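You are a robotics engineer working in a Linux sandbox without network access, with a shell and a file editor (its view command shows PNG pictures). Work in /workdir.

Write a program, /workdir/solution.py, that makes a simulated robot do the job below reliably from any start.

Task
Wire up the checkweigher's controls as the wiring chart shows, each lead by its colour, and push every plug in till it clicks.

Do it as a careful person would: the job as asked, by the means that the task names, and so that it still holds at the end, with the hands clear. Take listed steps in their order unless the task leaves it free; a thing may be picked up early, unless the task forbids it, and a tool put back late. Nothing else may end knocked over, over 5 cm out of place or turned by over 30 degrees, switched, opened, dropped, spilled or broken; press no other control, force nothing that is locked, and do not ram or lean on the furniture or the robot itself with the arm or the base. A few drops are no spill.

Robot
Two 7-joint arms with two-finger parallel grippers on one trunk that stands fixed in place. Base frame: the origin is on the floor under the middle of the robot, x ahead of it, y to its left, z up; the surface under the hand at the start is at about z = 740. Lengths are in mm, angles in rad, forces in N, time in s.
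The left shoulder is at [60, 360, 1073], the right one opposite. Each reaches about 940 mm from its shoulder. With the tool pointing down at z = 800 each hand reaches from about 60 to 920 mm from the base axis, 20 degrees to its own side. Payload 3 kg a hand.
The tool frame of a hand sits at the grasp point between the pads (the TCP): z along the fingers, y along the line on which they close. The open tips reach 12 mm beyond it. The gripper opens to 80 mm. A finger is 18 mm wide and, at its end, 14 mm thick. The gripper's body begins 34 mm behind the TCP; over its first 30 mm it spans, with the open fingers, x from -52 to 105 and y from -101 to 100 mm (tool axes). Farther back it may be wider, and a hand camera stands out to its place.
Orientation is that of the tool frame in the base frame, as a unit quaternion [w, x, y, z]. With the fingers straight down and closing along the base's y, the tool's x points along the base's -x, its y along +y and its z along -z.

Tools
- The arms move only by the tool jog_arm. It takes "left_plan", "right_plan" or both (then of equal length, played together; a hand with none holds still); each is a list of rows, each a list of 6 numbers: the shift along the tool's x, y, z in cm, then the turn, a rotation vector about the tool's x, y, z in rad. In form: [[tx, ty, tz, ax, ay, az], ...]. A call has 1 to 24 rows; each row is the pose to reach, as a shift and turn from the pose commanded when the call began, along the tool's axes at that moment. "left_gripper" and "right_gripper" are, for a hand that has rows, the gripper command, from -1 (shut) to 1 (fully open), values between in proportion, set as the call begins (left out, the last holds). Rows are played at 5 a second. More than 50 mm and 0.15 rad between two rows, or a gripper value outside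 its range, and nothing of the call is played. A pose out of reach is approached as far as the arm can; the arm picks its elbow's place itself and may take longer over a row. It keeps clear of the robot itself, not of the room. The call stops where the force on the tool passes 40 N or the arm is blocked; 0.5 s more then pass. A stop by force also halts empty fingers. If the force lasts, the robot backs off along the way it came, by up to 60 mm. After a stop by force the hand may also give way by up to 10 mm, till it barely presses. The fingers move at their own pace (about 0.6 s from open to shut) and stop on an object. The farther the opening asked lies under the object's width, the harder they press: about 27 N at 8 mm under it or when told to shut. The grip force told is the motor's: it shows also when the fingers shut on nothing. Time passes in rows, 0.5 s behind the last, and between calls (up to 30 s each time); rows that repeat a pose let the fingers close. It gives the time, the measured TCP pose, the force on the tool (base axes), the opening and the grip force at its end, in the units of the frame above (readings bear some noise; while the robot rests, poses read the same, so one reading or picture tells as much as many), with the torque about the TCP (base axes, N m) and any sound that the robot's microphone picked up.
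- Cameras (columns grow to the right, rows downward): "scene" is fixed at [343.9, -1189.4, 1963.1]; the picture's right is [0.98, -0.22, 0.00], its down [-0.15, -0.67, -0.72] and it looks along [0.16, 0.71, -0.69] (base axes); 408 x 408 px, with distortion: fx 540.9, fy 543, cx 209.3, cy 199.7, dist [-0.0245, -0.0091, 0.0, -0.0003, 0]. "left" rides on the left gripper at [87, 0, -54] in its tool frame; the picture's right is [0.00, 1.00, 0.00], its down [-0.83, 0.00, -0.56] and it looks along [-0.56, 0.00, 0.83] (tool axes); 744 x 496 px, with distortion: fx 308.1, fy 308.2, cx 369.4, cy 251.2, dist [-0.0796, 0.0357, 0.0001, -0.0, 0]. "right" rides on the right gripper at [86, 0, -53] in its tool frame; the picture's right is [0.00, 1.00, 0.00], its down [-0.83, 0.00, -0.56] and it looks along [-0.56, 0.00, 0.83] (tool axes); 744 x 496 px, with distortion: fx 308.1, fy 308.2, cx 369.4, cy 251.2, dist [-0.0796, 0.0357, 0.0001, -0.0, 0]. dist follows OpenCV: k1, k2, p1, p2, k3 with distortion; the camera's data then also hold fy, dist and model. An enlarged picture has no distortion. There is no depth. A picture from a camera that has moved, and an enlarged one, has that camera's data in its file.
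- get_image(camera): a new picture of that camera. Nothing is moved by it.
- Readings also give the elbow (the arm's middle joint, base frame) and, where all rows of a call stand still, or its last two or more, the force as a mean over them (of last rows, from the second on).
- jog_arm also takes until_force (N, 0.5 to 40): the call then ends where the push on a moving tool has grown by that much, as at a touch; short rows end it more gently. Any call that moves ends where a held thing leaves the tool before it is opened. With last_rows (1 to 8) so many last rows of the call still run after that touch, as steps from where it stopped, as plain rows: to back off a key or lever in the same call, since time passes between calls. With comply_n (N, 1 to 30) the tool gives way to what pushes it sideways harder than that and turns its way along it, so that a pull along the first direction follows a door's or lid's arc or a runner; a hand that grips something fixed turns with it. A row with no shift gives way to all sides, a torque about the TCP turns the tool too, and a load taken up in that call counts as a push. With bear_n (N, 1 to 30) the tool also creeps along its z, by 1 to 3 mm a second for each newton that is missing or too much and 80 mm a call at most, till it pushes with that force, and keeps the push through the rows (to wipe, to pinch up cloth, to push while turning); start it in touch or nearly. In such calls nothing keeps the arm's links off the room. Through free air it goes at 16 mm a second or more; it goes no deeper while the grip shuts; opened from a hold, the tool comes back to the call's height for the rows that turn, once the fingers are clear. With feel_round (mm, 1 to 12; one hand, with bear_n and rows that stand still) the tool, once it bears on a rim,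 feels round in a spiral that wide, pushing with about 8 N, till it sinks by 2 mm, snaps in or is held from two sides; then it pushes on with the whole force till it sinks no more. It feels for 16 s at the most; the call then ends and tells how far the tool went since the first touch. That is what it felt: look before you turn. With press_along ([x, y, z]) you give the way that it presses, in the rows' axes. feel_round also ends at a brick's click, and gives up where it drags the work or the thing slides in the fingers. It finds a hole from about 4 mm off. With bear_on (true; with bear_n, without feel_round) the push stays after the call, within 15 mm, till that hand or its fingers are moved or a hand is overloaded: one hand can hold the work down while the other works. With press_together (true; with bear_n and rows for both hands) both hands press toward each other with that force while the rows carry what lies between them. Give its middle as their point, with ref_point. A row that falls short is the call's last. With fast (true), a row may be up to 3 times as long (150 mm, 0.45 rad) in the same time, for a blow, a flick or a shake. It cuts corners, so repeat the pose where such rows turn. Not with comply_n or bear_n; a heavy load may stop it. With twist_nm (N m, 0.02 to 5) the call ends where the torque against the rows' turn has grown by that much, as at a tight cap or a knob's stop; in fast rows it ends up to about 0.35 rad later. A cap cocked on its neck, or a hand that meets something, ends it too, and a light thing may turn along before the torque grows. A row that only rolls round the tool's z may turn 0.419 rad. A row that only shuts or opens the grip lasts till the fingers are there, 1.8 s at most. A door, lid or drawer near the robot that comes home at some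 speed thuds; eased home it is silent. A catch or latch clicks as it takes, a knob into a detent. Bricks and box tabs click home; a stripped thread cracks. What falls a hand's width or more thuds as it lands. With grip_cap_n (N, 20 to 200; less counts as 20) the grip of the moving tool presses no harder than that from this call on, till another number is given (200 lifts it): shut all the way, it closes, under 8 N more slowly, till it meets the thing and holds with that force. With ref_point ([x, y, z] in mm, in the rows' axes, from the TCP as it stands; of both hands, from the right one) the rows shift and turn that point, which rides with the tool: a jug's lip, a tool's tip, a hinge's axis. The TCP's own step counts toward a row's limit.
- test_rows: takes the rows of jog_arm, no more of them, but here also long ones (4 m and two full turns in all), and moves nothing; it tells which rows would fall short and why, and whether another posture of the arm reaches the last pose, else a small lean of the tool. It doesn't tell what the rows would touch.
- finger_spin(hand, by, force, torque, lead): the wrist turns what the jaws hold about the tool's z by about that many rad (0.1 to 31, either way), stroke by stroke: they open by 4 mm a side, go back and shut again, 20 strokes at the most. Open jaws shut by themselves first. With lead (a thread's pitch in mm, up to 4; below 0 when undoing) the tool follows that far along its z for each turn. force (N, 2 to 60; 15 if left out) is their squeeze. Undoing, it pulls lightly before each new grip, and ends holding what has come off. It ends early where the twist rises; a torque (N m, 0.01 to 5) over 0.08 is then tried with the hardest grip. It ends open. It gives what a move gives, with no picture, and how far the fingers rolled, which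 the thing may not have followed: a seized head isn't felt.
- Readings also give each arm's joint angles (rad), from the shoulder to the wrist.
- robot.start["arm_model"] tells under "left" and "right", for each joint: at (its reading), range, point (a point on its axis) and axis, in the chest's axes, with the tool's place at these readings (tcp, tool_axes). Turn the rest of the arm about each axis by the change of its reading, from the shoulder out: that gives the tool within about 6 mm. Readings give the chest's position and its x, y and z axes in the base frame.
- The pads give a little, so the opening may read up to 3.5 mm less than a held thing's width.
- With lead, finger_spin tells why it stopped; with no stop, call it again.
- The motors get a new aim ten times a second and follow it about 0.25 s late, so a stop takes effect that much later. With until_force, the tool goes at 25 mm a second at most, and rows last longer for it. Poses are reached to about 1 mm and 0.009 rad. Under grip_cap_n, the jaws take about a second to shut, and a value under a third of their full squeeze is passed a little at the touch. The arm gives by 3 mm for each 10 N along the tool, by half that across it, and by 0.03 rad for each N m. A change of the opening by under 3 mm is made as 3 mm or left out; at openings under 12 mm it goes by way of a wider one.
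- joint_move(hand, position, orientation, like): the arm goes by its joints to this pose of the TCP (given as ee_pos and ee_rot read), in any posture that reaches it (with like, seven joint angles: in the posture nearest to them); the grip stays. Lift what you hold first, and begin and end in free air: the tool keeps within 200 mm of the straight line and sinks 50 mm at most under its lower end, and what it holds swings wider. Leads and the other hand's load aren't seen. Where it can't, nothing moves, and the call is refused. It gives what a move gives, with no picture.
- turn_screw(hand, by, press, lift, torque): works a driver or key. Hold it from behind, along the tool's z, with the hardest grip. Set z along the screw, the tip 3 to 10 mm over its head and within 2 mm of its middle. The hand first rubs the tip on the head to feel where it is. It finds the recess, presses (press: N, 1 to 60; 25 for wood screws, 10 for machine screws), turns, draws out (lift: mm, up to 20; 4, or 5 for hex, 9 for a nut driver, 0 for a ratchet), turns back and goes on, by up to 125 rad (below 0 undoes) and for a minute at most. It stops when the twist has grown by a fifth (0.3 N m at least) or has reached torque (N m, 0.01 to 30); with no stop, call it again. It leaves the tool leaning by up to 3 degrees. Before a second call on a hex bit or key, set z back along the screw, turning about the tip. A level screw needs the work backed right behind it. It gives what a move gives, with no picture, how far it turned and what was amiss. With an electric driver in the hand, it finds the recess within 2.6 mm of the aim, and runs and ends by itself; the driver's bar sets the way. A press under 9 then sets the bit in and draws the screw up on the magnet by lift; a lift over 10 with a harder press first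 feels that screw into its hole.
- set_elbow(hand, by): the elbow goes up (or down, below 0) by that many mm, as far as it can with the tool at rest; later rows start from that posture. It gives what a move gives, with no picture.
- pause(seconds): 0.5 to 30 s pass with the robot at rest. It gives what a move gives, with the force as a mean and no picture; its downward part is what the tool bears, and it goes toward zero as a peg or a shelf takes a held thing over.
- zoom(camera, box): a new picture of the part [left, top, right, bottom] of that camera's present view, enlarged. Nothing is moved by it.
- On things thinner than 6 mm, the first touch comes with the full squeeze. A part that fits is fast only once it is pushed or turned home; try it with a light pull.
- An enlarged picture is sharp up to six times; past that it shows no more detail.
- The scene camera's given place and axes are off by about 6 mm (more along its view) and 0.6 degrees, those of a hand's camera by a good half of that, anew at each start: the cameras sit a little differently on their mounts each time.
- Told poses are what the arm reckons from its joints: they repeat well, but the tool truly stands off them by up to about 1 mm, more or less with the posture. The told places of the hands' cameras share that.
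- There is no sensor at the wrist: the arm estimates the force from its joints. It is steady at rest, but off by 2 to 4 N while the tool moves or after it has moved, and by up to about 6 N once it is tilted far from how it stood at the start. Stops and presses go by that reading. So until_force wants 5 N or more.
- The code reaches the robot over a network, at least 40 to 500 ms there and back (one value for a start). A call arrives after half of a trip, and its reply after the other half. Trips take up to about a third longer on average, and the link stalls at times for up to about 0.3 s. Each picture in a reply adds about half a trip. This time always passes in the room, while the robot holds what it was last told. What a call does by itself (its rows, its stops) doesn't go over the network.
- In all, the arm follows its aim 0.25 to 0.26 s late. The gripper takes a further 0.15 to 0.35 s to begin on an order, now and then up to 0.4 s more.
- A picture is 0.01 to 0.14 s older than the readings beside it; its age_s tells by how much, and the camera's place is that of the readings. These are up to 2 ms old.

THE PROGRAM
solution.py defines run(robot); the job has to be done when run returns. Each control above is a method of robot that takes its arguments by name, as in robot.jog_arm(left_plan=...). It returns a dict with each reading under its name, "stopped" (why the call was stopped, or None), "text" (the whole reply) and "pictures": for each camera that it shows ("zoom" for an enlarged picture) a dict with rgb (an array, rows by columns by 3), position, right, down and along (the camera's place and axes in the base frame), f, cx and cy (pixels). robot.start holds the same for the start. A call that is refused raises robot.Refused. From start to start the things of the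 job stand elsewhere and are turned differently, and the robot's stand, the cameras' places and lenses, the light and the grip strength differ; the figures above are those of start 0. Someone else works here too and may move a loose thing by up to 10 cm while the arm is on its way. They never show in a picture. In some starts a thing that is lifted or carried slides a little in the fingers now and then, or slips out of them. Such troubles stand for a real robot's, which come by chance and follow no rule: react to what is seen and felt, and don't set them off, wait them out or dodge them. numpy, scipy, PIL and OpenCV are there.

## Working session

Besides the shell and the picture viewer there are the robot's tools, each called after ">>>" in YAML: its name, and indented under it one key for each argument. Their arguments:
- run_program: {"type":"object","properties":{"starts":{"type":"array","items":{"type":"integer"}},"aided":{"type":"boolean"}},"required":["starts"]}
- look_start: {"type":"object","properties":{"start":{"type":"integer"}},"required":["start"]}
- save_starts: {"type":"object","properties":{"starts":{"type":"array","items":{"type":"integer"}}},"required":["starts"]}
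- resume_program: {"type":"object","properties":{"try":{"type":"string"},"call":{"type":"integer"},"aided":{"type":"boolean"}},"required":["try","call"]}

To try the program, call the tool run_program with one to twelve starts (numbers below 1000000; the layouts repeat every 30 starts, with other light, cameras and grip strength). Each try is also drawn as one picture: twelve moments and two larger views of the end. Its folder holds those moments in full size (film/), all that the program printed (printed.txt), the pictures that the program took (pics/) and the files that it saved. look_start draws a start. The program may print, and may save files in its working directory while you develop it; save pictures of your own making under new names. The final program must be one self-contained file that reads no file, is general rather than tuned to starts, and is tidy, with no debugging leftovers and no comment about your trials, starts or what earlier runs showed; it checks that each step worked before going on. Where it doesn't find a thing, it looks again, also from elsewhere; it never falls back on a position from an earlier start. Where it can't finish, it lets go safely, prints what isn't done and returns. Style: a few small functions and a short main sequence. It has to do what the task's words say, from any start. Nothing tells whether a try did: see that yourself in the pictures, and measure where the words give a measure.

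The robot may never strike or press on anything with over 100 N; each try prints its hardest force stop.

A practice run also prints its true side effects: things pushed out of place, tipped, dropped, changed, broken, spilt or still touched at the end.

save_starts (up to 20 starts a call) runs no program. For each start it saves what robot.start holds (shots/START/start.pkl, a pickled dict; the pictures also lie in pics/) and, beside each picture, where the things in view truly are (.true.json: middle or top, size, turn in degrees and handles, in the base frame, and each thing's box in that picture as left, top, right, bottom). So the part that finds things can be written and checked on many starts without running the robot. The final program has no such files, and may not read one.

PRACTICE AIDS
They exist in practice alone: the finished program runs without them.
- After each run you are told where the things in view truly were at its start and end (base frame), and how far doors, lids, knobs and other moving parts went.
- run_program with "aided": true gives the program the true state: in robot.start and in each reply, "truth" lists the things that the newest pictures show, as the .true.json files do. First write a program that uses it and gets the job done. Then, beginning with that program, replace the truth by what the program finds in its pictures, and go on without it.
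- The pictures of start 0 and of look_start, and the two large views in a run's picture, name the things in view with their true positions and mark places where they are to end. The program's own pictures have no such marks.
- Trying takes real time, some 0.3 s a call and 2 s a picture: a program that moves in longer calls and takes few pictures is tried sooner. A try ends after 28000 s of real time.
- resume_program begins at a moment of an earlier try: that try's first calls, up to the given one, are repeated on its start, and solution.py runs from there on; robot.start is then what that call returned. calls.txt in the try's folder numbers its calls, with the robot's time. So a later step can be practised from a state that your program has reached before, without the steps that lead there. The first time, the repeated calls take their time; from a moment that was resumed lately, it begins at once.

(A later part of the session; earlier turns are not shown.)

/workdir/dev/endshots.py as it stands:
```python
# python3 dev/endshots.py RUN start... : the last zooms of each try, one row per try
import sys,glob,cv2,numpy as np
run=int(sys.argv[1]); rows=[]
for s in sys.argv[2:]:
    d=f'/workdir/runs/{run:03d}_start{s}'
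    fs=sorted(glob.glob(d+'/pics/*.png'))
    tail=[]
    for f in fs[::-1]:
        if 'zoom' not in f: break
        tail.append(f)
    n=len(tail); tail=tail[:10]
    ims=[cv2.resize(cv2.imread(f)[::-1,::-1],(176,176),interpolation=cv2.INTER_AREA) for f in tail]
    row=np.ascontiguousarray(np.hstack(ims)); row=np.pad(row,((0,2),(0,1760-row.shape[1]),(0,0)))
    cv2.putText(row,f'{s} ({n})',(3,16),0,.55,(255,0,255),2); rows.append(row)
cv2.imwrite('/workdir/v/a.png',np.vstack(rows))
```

View /workdir/v/a.png

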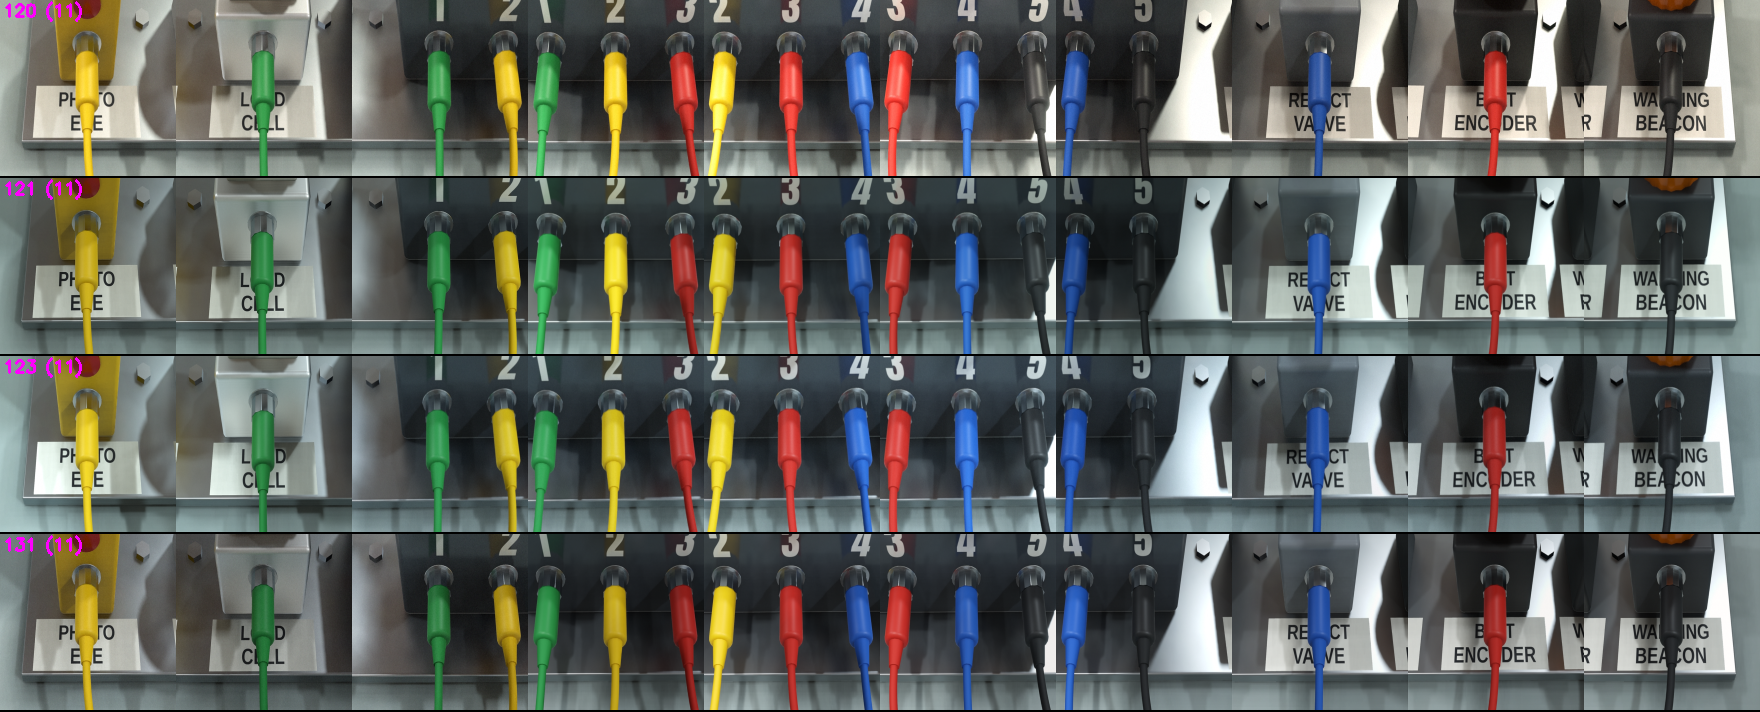

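>>> run_program:
  starts: [122,124,126,127,133,134,135,166,137,141,142,143]

```text
start 122: the program ran to its end; ended at 598 s after 301 calls; force stops 0; side effects: none; picture: runs/035_start122/film.png
truly, at the start (base frame, mm): green lead middle [488.0, -24.0, 744.0]; green plug middle [602.0, 41.0, 747.0], turned -81.0 degrees; green plug middle [619.0, -41.0, 747.0], turned -80.0 degrees; yellow lead middle [478.0, 216.0, 743.0]; yellow plug middle [600.0, 264.0, 747.0], turned -87.0 degrees; yellow plug middle [604.0, 180.0, 747.0], turned -87.0 degrees; red lead middle [479.0, -182.0, 743.0]; red plug middle [600.0, -131.0, 747.0], turned -86.0 degrees; red plug middle [606.0, -215.0, 747.0], turned -86.0 degrees; blue lead middle [512.0, -38.0, 743.0]; blue plug middle [637.0, 4.0, 747.0], turned -90.0 degrees; blue plug middle [637.0, -80.0, 747.0], turned -90.0 degrees; black lead middle [480.0, -377.0, 743.0]; black plug middle [554.0, -269.0, 747.0], turned -53.0 degrees; black plug middle [605.0, -336.0, 747.0], turned -53.0 degrees
truly, at the end (base frame, mm): green lead middle [573.0, 115.0, 759.0]; green plug middle [695.0, 165.0, 780.0], turned -90.0 degrees; green plug middle [695.0, 64.0, 780.0], turned -90.0 degrees; yellow lead middle [584.0, 144.0, 764.0]; yellow plug middle [695.0, 265.0, 780.0], turned -90.0 degrees; yellow plug middle [695.0, 22.0, 780.0], turned -90.0 degrees; red lead middle [591.0, -155.0, 760.0]; red plug middle [695.0, -20.0, 780.0], turned -90.0 degrees; red plug middle [695.0, -290.0, 780.0], turned -90.0 degrees; blue lead middle [575.0, -127.0, 757.0]; blue plug middle [695.0, -62.0, 780.0], turned -90.0 degrees; blue plug middle [695.0, -200.0, 780.0], turned -90.0 degrees; black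 lead middle [591.0, -239.0, 761.0]; black plug middle [695.0, -104.0, 780.0], turned -90.0 degrees; black plug middle [695.0, -375.0, 780.0], turned -90.0 degrees

start 124: the program ran to its end; ended at 515 s after 302 calls; force stops 0; side effects: none; picture: runs/035_start124/film.png
truly, at the start (base frame, mm): green lead middle [415.0, 108.0, 743.0]; green plug middle [540.0, 150.0, 747.0], turned -90.0 degrees; green plug middle [540.0, 66.0, 747.0], turned -90.0 degrees; yellow lead middle [438.0, 239.0, 743.0]; yellow plug middle [555.0, 299.0, 747.0], turned -82.0 degrees; yellow plug middle [567.0, 215.0, 747.0], turned -82.0 degrees; red lead middle [397.0, -123.0, 744.0]; red plug middle [507.0, -54.0, 747.0], turned -75.0 degrees; red plug middle [528.0, -135.0, 747.0], turned -75.0 degrees; blue lead middle [451.0, -46.0, 743.0]; blue plug middle [574.0, 10.0, 747.0], turned -84.0 degrees; blue plug middle [574.0, -75.0, 747.0], turned -81.0 degrees; black lead middle [430.0, -379.0, 743.0]; black plug middle [535.0, -300.0, 747.0], turned -72.0 degrees; black plug middle [561.0, -380.0, 747.0], turned -72.0 degrees; wiring chart middle [884.0, 58.0, 873.0], turned -92.0 degrees
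truly, at the end (base frame, mm): green lead middle [523.0, 112.0, 759.0]; green plug middle [645.0, 165.0, 780.0], turned -90.0 degrees; green plug middle [645.0, 64.0, 780.0], turned -90.0 degrees; yellow lead middle [535.0, 144.0, 764.0]; yellow plug middle [645.0, 265.0, 780.0], turned -90.0 degrees; yellow plug middle [645.0, 22.0, 780.0], turned -90.0 degrees; red lead middle [540.0, -154.0, 765.0]; red plug middle [645.0, -20.0, 780.0], turned -90.0 degrees; red plug middle [645.0, -290.0, 780.0], turned -90.0 degrees; blue lead middle [524.0, -130.0, 759.0]; blue plug middle [645.0, -62.0, 780.0], turned -90.0 degrees; blue plug middle [645.0, -200.0, 780.0], turned -90.0 degrees; black lead middle [540.0, -239.0, 765.0]; black plug middle [645.0, -104.0, 780.0], turned -90.0 degrees; black plug middle [645.0, -375.0, 780.0], turned -90.0 degrees

start 126: the program ran to its end; ended at 735 s after 395 calls; force stops 0; side effects: none; picture: runs/035_start126/film.png
truly, at the start (base frame, mm): green lead middle [453.0, 185.0, 743.0]; green plug middle [575.0, 233.0, 747.0], turned -87.0 degrees; green plug middle [579.0, 150.0, 747.0], turned -87.0 degrees; yellow lead middle [426.0, 410.0, 743.0]; yellow plug middle [556.0, 391.0, 747.0], turned -117.0 degrees; yellow plug middle [518.0, 316.0, 747.0], turned -117.0 degrees; red lead middle [444.0, 4.0, 744.0]; red plug middle [564.0, 65.0, 747.0], turned -79.0 degrees; red plug middle [571.0, -18.0, 747.0], turned -83.0 degrees; blue lead middle [418.0, 38.0, 743.0]; blue plug middle [530.0, 106.0, 747.0], turned -78.0 degrees; blue plug middle [548.0, 25.0, 747.0], turned -79.0 degrees; black lead middle [393.0, -146.0, 743.0]; black plug middle [512.0, -91.0, 747.0], turned -84.0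 degrees; black plug middle [521.0, -175.0, 747.0], turned -84.0 degrees; wiring chart middle [884.0, 82.0, 873.0], turned -89.0 degrees
truly, at the end (base frame, mm): green lead middle [523.0, 213.0, 759.0]; green plug middle [645.0, 265.0, 780.0], turned -90.0 degrees; green plug middle [645.0, 164.0, 780.0], turned -90.0 degrees; yellow lead middle [535.0, 244.0, 763.0]; yellow plug middle [645.0, 365.0, 780.0], turned -90.0 degrees; yellow plug middle [645.0, 122.0, 780.0], turned -90.0 degrees; red lead middle [540.0, -55.0, 763.0]; red plug middle [645.0, 80.0, 780.0], turned -90.0 degrees; red plug middle [645.0, -190.0, 780.0], turned -90.0 degrees; blue lead middle [525.0, -31.0, 758.0]; blue plug middle [645.0, 38.0, 780.0], turned -90.0 degrees; blue plug middle [645.0, -100.0, 780.0], turned -90.0 degrees; black lead middle [540.0, -138.0, 764.0]; black plug middle [645.0, -4.0, 779.0], turned -90.0 degrees; black plug middle [645.0, -275.0, 780.0], turned -90.0 degrees

start 127: the program ran to its end; ended at 589 s after 340 calls; force stops 0; side effects: none; picture: runs/035_start127/film.png
truly, at the start (base frame, mm): green lead middle [468.0, 22.0, 744.0]; green plug middle [572.0, 92.0, 748.0], turned -78.0 degrees; green plug middle [604.0, 14.0, 747.0], turned -75.0 degrees; yellow lead middle [456.0, 119.0, 744.0]; yellow plug middle [542.0, 220.0, 747.0], turned -60.0 degrees; yellow plug middle [584.0, 145.0, 747.0], turned -59.0 degrees; red lead middle [461.0, -175.0, 743.0]; red plug middle [566.0, -95.0, 747.0], turned -73.0 degrees; red plug middle [592.0, -175.0, 747.0], turned -71.0 degrees; blue lead middle [497.0, -97.0, 744.0]; blue plug middle [624.0, -53.0, 747.0], turned -89.0 degrees; blue plug middle [618.0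, -136.0, 747.0], turned -87.0 degrees; black lead middle [466.0, -312.0, 743.0]; black plug middle [597.0, -306.0, 747.0], turned -106.0 degrees; black plug middle [573.0, -387.0, 747.0], turned -106.0 degrees
truly, at the end (base frame, mm): green lead middle [573.0, 69.0, 758.0]; green plug middle [695.0, 115.0, 780.0], turned -90.0 degrees; green plug middle [695.0, 14.0, 780.0], turned -90.0 degrees; yellow lead middle [585.0, 89.0, 764.0]; yellow plug middle [695.0, 215.0, 780.0], turned -90.0 degrees; yellow plug middle [695.0, -28.0, 780.0], turned -90.0 degrees; red lead middle [590.0, -206.0, 763.0]; red plug middle [695.0, -70.0, 780.0], turned -90.0 degrees; red plug middle [695.0, -340.0, 780.0], turned -90.0 degrees; blue lead middle [575.0, -182.0, 758.0]; blue plug middle [695.0, -112.0, 780.0], turned -90.0 degrees; blue plug middle [695.0, -250.0, 780.0], turned -90.0 degrees; black lead middle [590.0, -290.0, 764.0]; black plug middle [695.0, -154.0, 780.0], turned -90.0 degrees; black plug middle [695.0, -425.0, 780.0], turned -90.0 degrees

start 133: the program ran to its end; ended at 701 s after 409 calls; force stops 0; side effects: none; picture: runs/035_start133/film.png
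truly, at the start (base frame, mm): green lead middle [490.0, 90.0, 743.0]; green plug middle [609.0, 144.0, 747.0], turned -82.0 degrees; green plug middle [618.0, 65.0, 747.0], turned -85.0 degrees; yellow lead middle [457.0, 203.0, 743.0]; yellow plug middle [565.0, 274.0, 747.0], turned -73.0 degrees; yellow plug middle [590.0, 194.0, 747.0], turned -80.0 degrees; red lead middle [468.0, -104.0, 744.0]; red plug middle [598.0, -122.0, 747.0], turned -115.0 degrees; red plug middle [561.0, -197.0, 747.0], turned -116.0 degrees; blue lead middle [488.0, -26.0, 744.0]; blue plug middle [612.0, 15.0, 747.0], turned -90.0 degrees; blue plug middle [612.0, -69.0, 747.0], turned -91.0 degrees; black lead middle [438.0, -314.0, 743.0]; black plug middle [565.0, -278.0, 747.0], turned -93.0 degrees; black plug middle [560.0, -362.0, 747.0], turned -93.0 degrees; wiring chart middle [925.0, 41.0, 873.0], turned -88.0 degrees
truly, at the end (base frame, mm): green lead middle [573.0, 111.0, 758.0]; green plug middle [695.0, 165.0, 780.0], turned -90.0 degrees; green plug middle [695.0, 64.0, 780.0], turned -90.0 degrees; yellow lead middle [585.0, 144.0, 763.0]; yellow plug middle [695.0, 265.0, 780.0], turned -90.0 degrees; yellow plug middle [695.0, 22.0, 780.0], turned -90.0 degrees; red lead middle [591.0, -156.0, 761.0]; red plug middle [695.0, -20.0, 780.0], turned -90.0 degrees; red plug middle [695.0, -290.0, 779.0], turned -90.0 degrees; blue lead middle [574.0, -130.0, 758.0]; blue plug middle [695.0, -62.0, 780.0], turned -90.0 degrees; blue plug middle [695.0, -200.0, 779.0], turned -90.0 degrees; black lead middle [591.0, -240.0, 761.0]; black plug middle [695.0, -104.0, 780.0], turned -90.0 degrees; black plug middle [695.0, -375.0, 780.0], turned -90.0 degrees

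start 134: the program ran to its end; ended at 589 s after 348 calls; force stops 0; side effects: none; picture: runs/035_start134/film.png
truly, at the start (base frame, mm): green lead middle [482.0, 12.0, 743.0]; green plug middle [599.0, 72.0, 747.0], turned -81.0 degrees; green plug middle [612.0, -11.0, 747.0], turned -81.0 degrees; yellow lead middle [473.0, 177.0, 743.0]; yellow plug middle [596.0, 221.0, 747.0], turned -89.0 degrees; yellow plug middle [598.0, 137.0, 747.0], turned -89.0 degrees; red lead middle [415.0, -124.0, 744.0]; red plug middle [539.0, -84.0, 747.0], turned -88.0 degrees; red plug middle [539.0, -166.0, 747.0], turned -90.0 degrees; blue lead middle [507.0, -84.0, 743.0]; blue plug middle [635.0, -54.0, 747.0], turned -96.0 degrees; blue plug middle [626.0, -138.0, 747.0], turned -96.0 degrees; black lead middle [448.0, -302.0, 743.0]; black plug middle [555.0, -227.0, 747.0], turned -74.0 degrees; black plug middle [579.0, -308.0, 747.0], turned -74.0 degrees; wiring chart middle [913.0, -133.0, 873.0], turned -90.0 degrees
truly, at the end (base frame, mm): green lead middle [573.0, 62.0, 759.0]; green plug middle [695.0, 115.0, 780.0], turned -90.0 degrees; green plug middle [695.0, 14.0, 780.0], turned -90.0 degrees; yellow lead middle [584.0, 94.0, 763.0]; yellow plug middle [694.0, 215.0, 779.0], turned -90.0 degrees; yellow plug middle [695.0, -28.0, 780.0], turned -90.0 degrees; red lead middle [590.0, -204.0, 761.0]; red plug middle [695.0, -339.0, 779.0], turned -90.0 degrees; blue lead middle [575.0, -183.0, 759.0]; blue plug middle [695.0, -112.0, 780.0], turned -90.0 degrees; blue plug middle [695.0, -250.0, 780.0], turned -90.0 degrees; black lead middle [590.0, -288.0, 764.0]; black plug middle [695.0, -425.0, 780.0],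 turned -90.0 degrees

start 135: the program ran to its end; ended at 658 s after 349 calls; force stops 0; side effects: none; picture: runs/035_start135/film.png
truly, at the start (base frame, mm): green lead middle [468.0, 94.0, 745.0]; green plug middle [572.0, 173.0, 747.0], turned -70.0 degrees; green plug middle [599.0, 94.0, 748.0], turned -76.0 degrees; yellow lead middle [402.0, 305.0, 742.0]; yellow plug middle [533.0, 296.0, 747.0], turned -113.0 degrees; yellow plug middle [501.0, 219.0, 747.0], turned -113.0 degrees; red lead middle [417.0, -24.0, 743.0]; red plug middle [555.0, 13.0, 748.0], turned -84.0 degrees; red plug middle [526.0, -70.0, 747.0], turned -91.0 degrees; blue lead middle [491.0, 52.0, 743.0]; blue plug middle [629.0, 44.0, 747.0], turned -109.0 degrees; blue plug middle [583.0, -32.0, 747.0], turned -108.0 degrees; black lead middle [417.0, -198.0, 743.0]; black plug middle [536.0, -142.0, 747.0], turned -83.0 degrees; black plug middle [545.0, -225.0, 747.0], turned -83.0 degrees
truly, at the end (base frame, mm): green lead middle [573.0, 164.0, 759.0]; green plug middle [695.0, 215.0, 780.0], turned -90.0 degrees; green plug middle [695.0, 114.0, 780.0], turned -90.0 degrees; yellow lead middle [585.0, 195.0, 764.0]; yellow plug middle [695.0, 315.0, 780.0], turned -90.0 degrees; yellow plug middle [695.0, 72.0, 780.0], turned -90.0 degrees; red lead middle [590.0, -105.0, 763.0]; red plug middle [695.0, -240.0, 780.0], turned -90.0 degrees; blue lead middle [574.0, -82.0, 758.0]; blue plug middle [695.0, -12.0, 780.0], turned -90.0 degrees; blue plug middle [695.0, -150.0, 780.0], turned -90.0 degrees; black lead middle [591.0, -188.0, 764.0]; black plug middle [695.0, -325.0, 780.0], turned -90.0 degrees

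start 166: the program ran to its end; ended at 642 s after 361 calls; force stops 0; side effects: none; picture: runs/035_start166/film.png
truly, at the start (base frame, mm): green lead middle [505.0, 265.0, 743.0]; green plug middle [634.0, 289.0, 747.0], turned -99.0 degrees; green plug middle [622.0, 206.0, 747.0], turned -99.0 degrees; yellow lead middle [523.0, 373.0, 743.0]; yellow plug middle [649.0, 410.0, 747.0], turned -92.0 degrees; yellow plug middle [645.0, 326.0, 747.0], turned -92.0 degrees; red lead middle [495.0, 40.0, 743.0]; red plug middle [619.0, 82.0, 747.0], turned -90.0 degrees; red plug middle [620.0, -2.0, 747.0], turned -90.0 degrees; blue lead middle [548.0, 80.0, 744.0]; blue plug middle [669.0, 131.0, 747.0], turned -87.0 degrees; blue plug middle [674.0, 46.0, 747.0], turned -87.0 degrees; black lead middle [429.0, -109.0, 740.0]; black plug middle [558.0, -87.0, 747.0], turned -99.0 degrees; black plug middle [546.0, -169.0, 747.0], turned -99.0 degrees
truly, at the end (base frame, mm): green lead middle [623.0, 264.0, 759.0]; green plug middle [745.0, 315.0, 780.0], turned -90.0 degrees; green plug middle [745.0, 214.0, 780.0], turned -90.0 degrees; yellow lead middle [634.0, 294.0, 763.0]; yellow plug middle [745.0, 415.0, 780.0], turned -90.0 degrees; yellow plug middle [745.0, 172.0, 780.0], turned -90.0 degrees; red lead middle [640.0, -5.0, 764.0]; red plug middle [745.0, 130.0, 780.0], turned -90.0 degrees; red plug middle [745.0, -140.0, 780.0], turned -90.0 degrees; blue lead middle [624.0, 18.0, 758.0]; blue plug middle [745.0, 88.0, 780.0], turned -90.0 degrees; blue plug middle [745.0, -50.0, 780.0], turned -90.0 degrees; black lead middle [640.0, -88.0, 764.0]; black plug middle [745.0, 46.0, 780.0], turned -90.0 degrees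; black plug middle [745.0, -225.0, 780.0], turned -90.0 degrees

start 137: the program ran to its end; ended at 618 s after 325 calls; force stops 0; side effects: none; picture: runs/035_start137/film.png
truly, at the start (base frame, mm): green lead middle [484.0, 146.0, 744.0]; green plug middle [614.0, 164.0, 747.0], turned -100.0 degrees; green plug middle [599.0, 83.0, 747.0], turned -101.0 degrees; yellow lead middle [539.0, 307.0, 743.0]; yellow plug middle [656.0, 367.0, 747.0], turned -81.0 degrees; yellow plug middle [668.0, 284.0, 747.0], turned -81.0 degrees; red lead middle [546.0, -49.0, 743.0]; red plug middle [676.0, -29.0, 747.0], turned -100.0 degrees; red plug middle [662.0, -111.0, 747.0], turned -100.0 degrees; blue lead middle [560.0, 83.0, 743.0]; blue plug middle [685.0, 124.0, 747.0], turned -90.0 degrees; blue plug middle [684.0, 40.0, 747.0], turned -90.0 degrees; black lead middle [454.0, -141.0, 742.0]; black plug middle [585.0, -154.0, 747.0], turned -114.0 degrees; black plug middle [551.0, -230.0, 747.0], turned -114.0 degrees
truly, at the end (base frame, mm): green lead middle [623.0, 214.0, 757.0]; green plug middle [744.0, 265.0, 779.0], turned -90.0 degrees; green plug middle [745.0, 164.0, 779.0], turned -89.0 degrees; yellow lead middle [634.0, 244.0, 762.0]; yellow plug middle [745.0, 365.0, 780.0], turned -90.0 degrees; yellow plug middle [745.0, 122.0, 780.0], turned -90.0 degrees; red lead middle [641.0, -54.0, 760.0]; red plug middle [745.0, 80.0, 780.0], turned -90.0 degrees; red plug middle [745.0, -190.0, 780.0], turned -90.0 degrees; blue lead middle [625.0, -27.0, 757.0]; blue plug middle [745.0, 38.0, 780.0], turned -90.0 degrees; blue plug middle [745.0, -100.0, 780.0], turned -90.0 degrees; black lead middle [641.0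, -139.0, 762.0]; black plug middle [745.0, -4.0, 780.0], turned -90.0 degrees; black plug middle [745.0, -275.0, 780.0], turned -90.0 degrees

start 141: the program ran to its end; ended at 827 s after 493 calls; force stops 0; side effects: none; picture: runs/035_start141/film.png
truly, at the start (base frame, mm): green lead middle [379.0, 149.0, 743.0]; green plug middle [510.0, 153.0, 747.0], turned -107.0 degrees; green plug middle [486.0, 73.0, 747.0], turned -107.0 degrees; yellow lead middle [376.0, 307.0, 743.0]; yellow plug middle [498.0, 355.0, 747.0], turned -87.0 degrees; yellow plug middle [502.0, 272.0, 747.0], turned -87.0 degrees; red lead middle [418.0, -113.0, 743.0]; red plug middle [504.0, -23.0, 747.0], turned -55.0 degrees; red plug middle [553.0, -91.0, 747.0], turned -55.0 degrees; blue lead middle [454.0, 38.0, 744.0]; blue plug middle [569.0, 93.0, 747.0], turned -81.0 degrees; blue plug middle [581.0, 10.0, 747.0], turned -81.0 degrees; black lead middle [381.0, -213.0, 743.0]; black plug middle [492.0, -142.0, 747.0], turned -76.0 degrees; black plug middle [512.0, -223.0, 747.0], turned -76.0 degrees; wiring chart middle [871.0, 2.0, 873.0], turned -89.0 degrees
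truly, at the end (base frame, mm): green lead middle [523.0, 213.0, 759.0]; green plug middle [645.0, 265.0, 780.0], turned -90.0 degrees; green plug middle [645.0, 164.0, 780.0], turned -90.0 degrees; yellow lead middle [539.0, 244.0, 765.0]; yellow plug middle [645.0, 365.0, 780.0], turned -90.0 degrees; yellow plug middle [645.0, 122.0, 780.0], turned -90.0 degrees; red lead middle [540.0, -51.0, 765.0]; red plug middle [645.0, 80.0, 780.0], turned -90.0 degrees; red plug middle [645.0, -190.0, 780.0], turned -90.0 degrees; blue lead middle [526.0, -28.0, 757.0]; blue plug middle [645.0, 38.0, 780.0], turned -90.0 degrees; blue plug middle [645.0, -100.0, 780.0], turned -90.0 degrees; black lead middle [541.0, -140.0, 761.0]; black plug middle [645.0, -4.0, 780.0], turned -90.0 degrees; black plug middle [645.0, -275.0, 780.0], turned -91.0 degrees

start 142: the program ran to its end; ended at 592 s after 361 calls; force stops 0; side effects: none; picture: runs/035_start142/film.png
truly, at the start (base frame, mm): green lead middle [441.0, 155.0, 743.0]; green plug middle [571.0, 133.0, 747.0], turned -118.0 degrees; green plug middle [530.0, 60.0, 747.0], turned -118.0 degrees; yellow lead middle [415.0, 221.0, 745.0]; yellow plug middle [538.0, 269.0, 747.0], turned -87.0 degrees; yellow plug middle [541.0, 186.0, 748.0], turned -89.0 degrees; red lead middle [386.0, -115.0, 744.0]; red plug middle [506.0, -64.0, 747.0], turned -85.0 degrees; red plug middle [514.0, -146.0, 747.0], turned -88.0 degrees; blue lead middle [453.0, -134.0, 743.0]; blue plug middle [575.0, -84.0, 747.0], turned -86.0 degrees; blue plug middle [580.0, -168.0, 747.0], turned -86.0 degrees; black lead middle [400.0, -282.0, 743.0]; black plug middle [532.0, -285.0, 747.0], turned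 -110.0 degrees; black plug middle [503.0, -364.0, 747.0], turned -110.0 degrees; wiring chart middle [884.0, -54.0, 873.0], turned -87.0 degrees
truly, at the end (base frame, mm): green lead middle [523.0, 113.0, 757.0]; green plug middle [645.0, 165.0, 780.0], turned -90.0 degrees; green plug middle [645.0, 64.0, 779.0], turned -90.0 degrees; yellow lead middle [534.0, 143.0, 762.0]; yellow plug middle [644.0, 265.0, 779.0], turned -90.0 degrees; yellow plug middle [645.0, 22.0, 779.0], turned -90.0 degrees; red lead middle [540.0, -156.0, 764.0]; red plug middle [645.0, -290.0, 780.0], turned -90.0 degrees; blue lead middle [524.0, -131.0, 759.0]; blue plug middle [645.0, -62.0, 780.0], turned -90.0 degrees; blue plug middle [645.0, -199.0, 780.0], turned -91.0 degrees; black lead middle [540.0, -239.0, 765.0]; black plug middle [645.0, -375.0, 780.0], turned -90.0 degrees

start 143: the program ran to its end; ended at 551 s after 330 calls; force stops 0; side effects: none; picture: runs/035_start143/film.png
truly, at the start (base frame, mm): green lead middle [424.0, 54.0, 743.0]; green plug middle [546.0, 105.0, 747.0], turned -86.0 degrees; green plug middle [551.0, 21.0, 747.0], turned -86.0 degrees; yellow lead middle [421.0, 112.0, 744.0]; yellow plug middle [547.0, 149.0, 747.0], turned -92.0 degrees; yellow plug middle [544.0, 65.0, 747.0], turned -93.0 degrees; red lead middle [379.0, -118.0, 744.0]; red plug middle [510.0, -102.0, 747.0], turned -100.0 degrees; red plug middle [492.0, -184.0, 747.0], turned -101.0 degrees; blue lead middle [459.0, -90.0, 743.0]; blue plug middle [579.0, -38.0, 747.0], turned -86.0 degrees; blue plug middle [586.0, -122.0, 747.0], turned -86.0 degrees; black lead middle [373.0, -221.0, 743.0]; black plug middle [503.0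, -239.0, 747.0], turned -117.0 degrees; black plug middle [466.0, -314.0, 747.0], turned -117.0 degrees; wiring chart middle [862.0, -61.0, 873.0], turned -90.0 degrees
truly, at the end (base frame, mm): green lead middle [523.0, 62.0, 759.0]; green plug middle [645.0, 115.0, 780.0], turned -90.0 degrees; green plug middle [645.0, 14.0, 780.0], turned -90.0 degrees; yellow lead middle [534.0, 94.0, 764.0]; yellow plug middle [645.0, 215.0, 780.0], turned -90.0 degrees; yellow plug middle [645.0, -28.0, 780.0], turned -90.0 degrees; red lead middle [540.0, -205.0, 763.0]; red plug middle [645.0, -70.0, 780.0], turned -90.0 degrees; red plug middle [645.0, -340.0, 780.0], turned -90.0 degrees; blue lead middle [525.0, -178.0, 758.0]; blue plug middle [645.0, -112.0, 780.0], turned -90.0 degrees; blue plug middle [645.0, -250.0, 780.0], turned -90.0 degrees; black lead middle [541.0, -287.0, 764.0]; black plug middle [645.0, -154.0, 780.0], turned -90.0 degrees; black plug middle [645.0, -425.0, 780.0], turned -90.0 degrees
```

```bash
cd /workdir && for d in runs/035_*; do echo "$d: printed=[$(cat $d/printed.txt | head -5)]"; done; python3 dev/endshots.py 35 134 135 142 141
```

```text
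runs/035_start122: printed=[]
runs/035_start124: printed=[]
runs/035_start126: printed=[]
runs/035_start127: printed=[]
runs/035_start133: printed=[]
runs/035_start134: printed=[]
runs/035_start135: printed=[]
runs/035_start137: printed=[]
runs/035_start141: printed=[]
runs/035_start142: printed=[]
runs/035_start143: printed=[]
runs/035_start166: printed=[]
```

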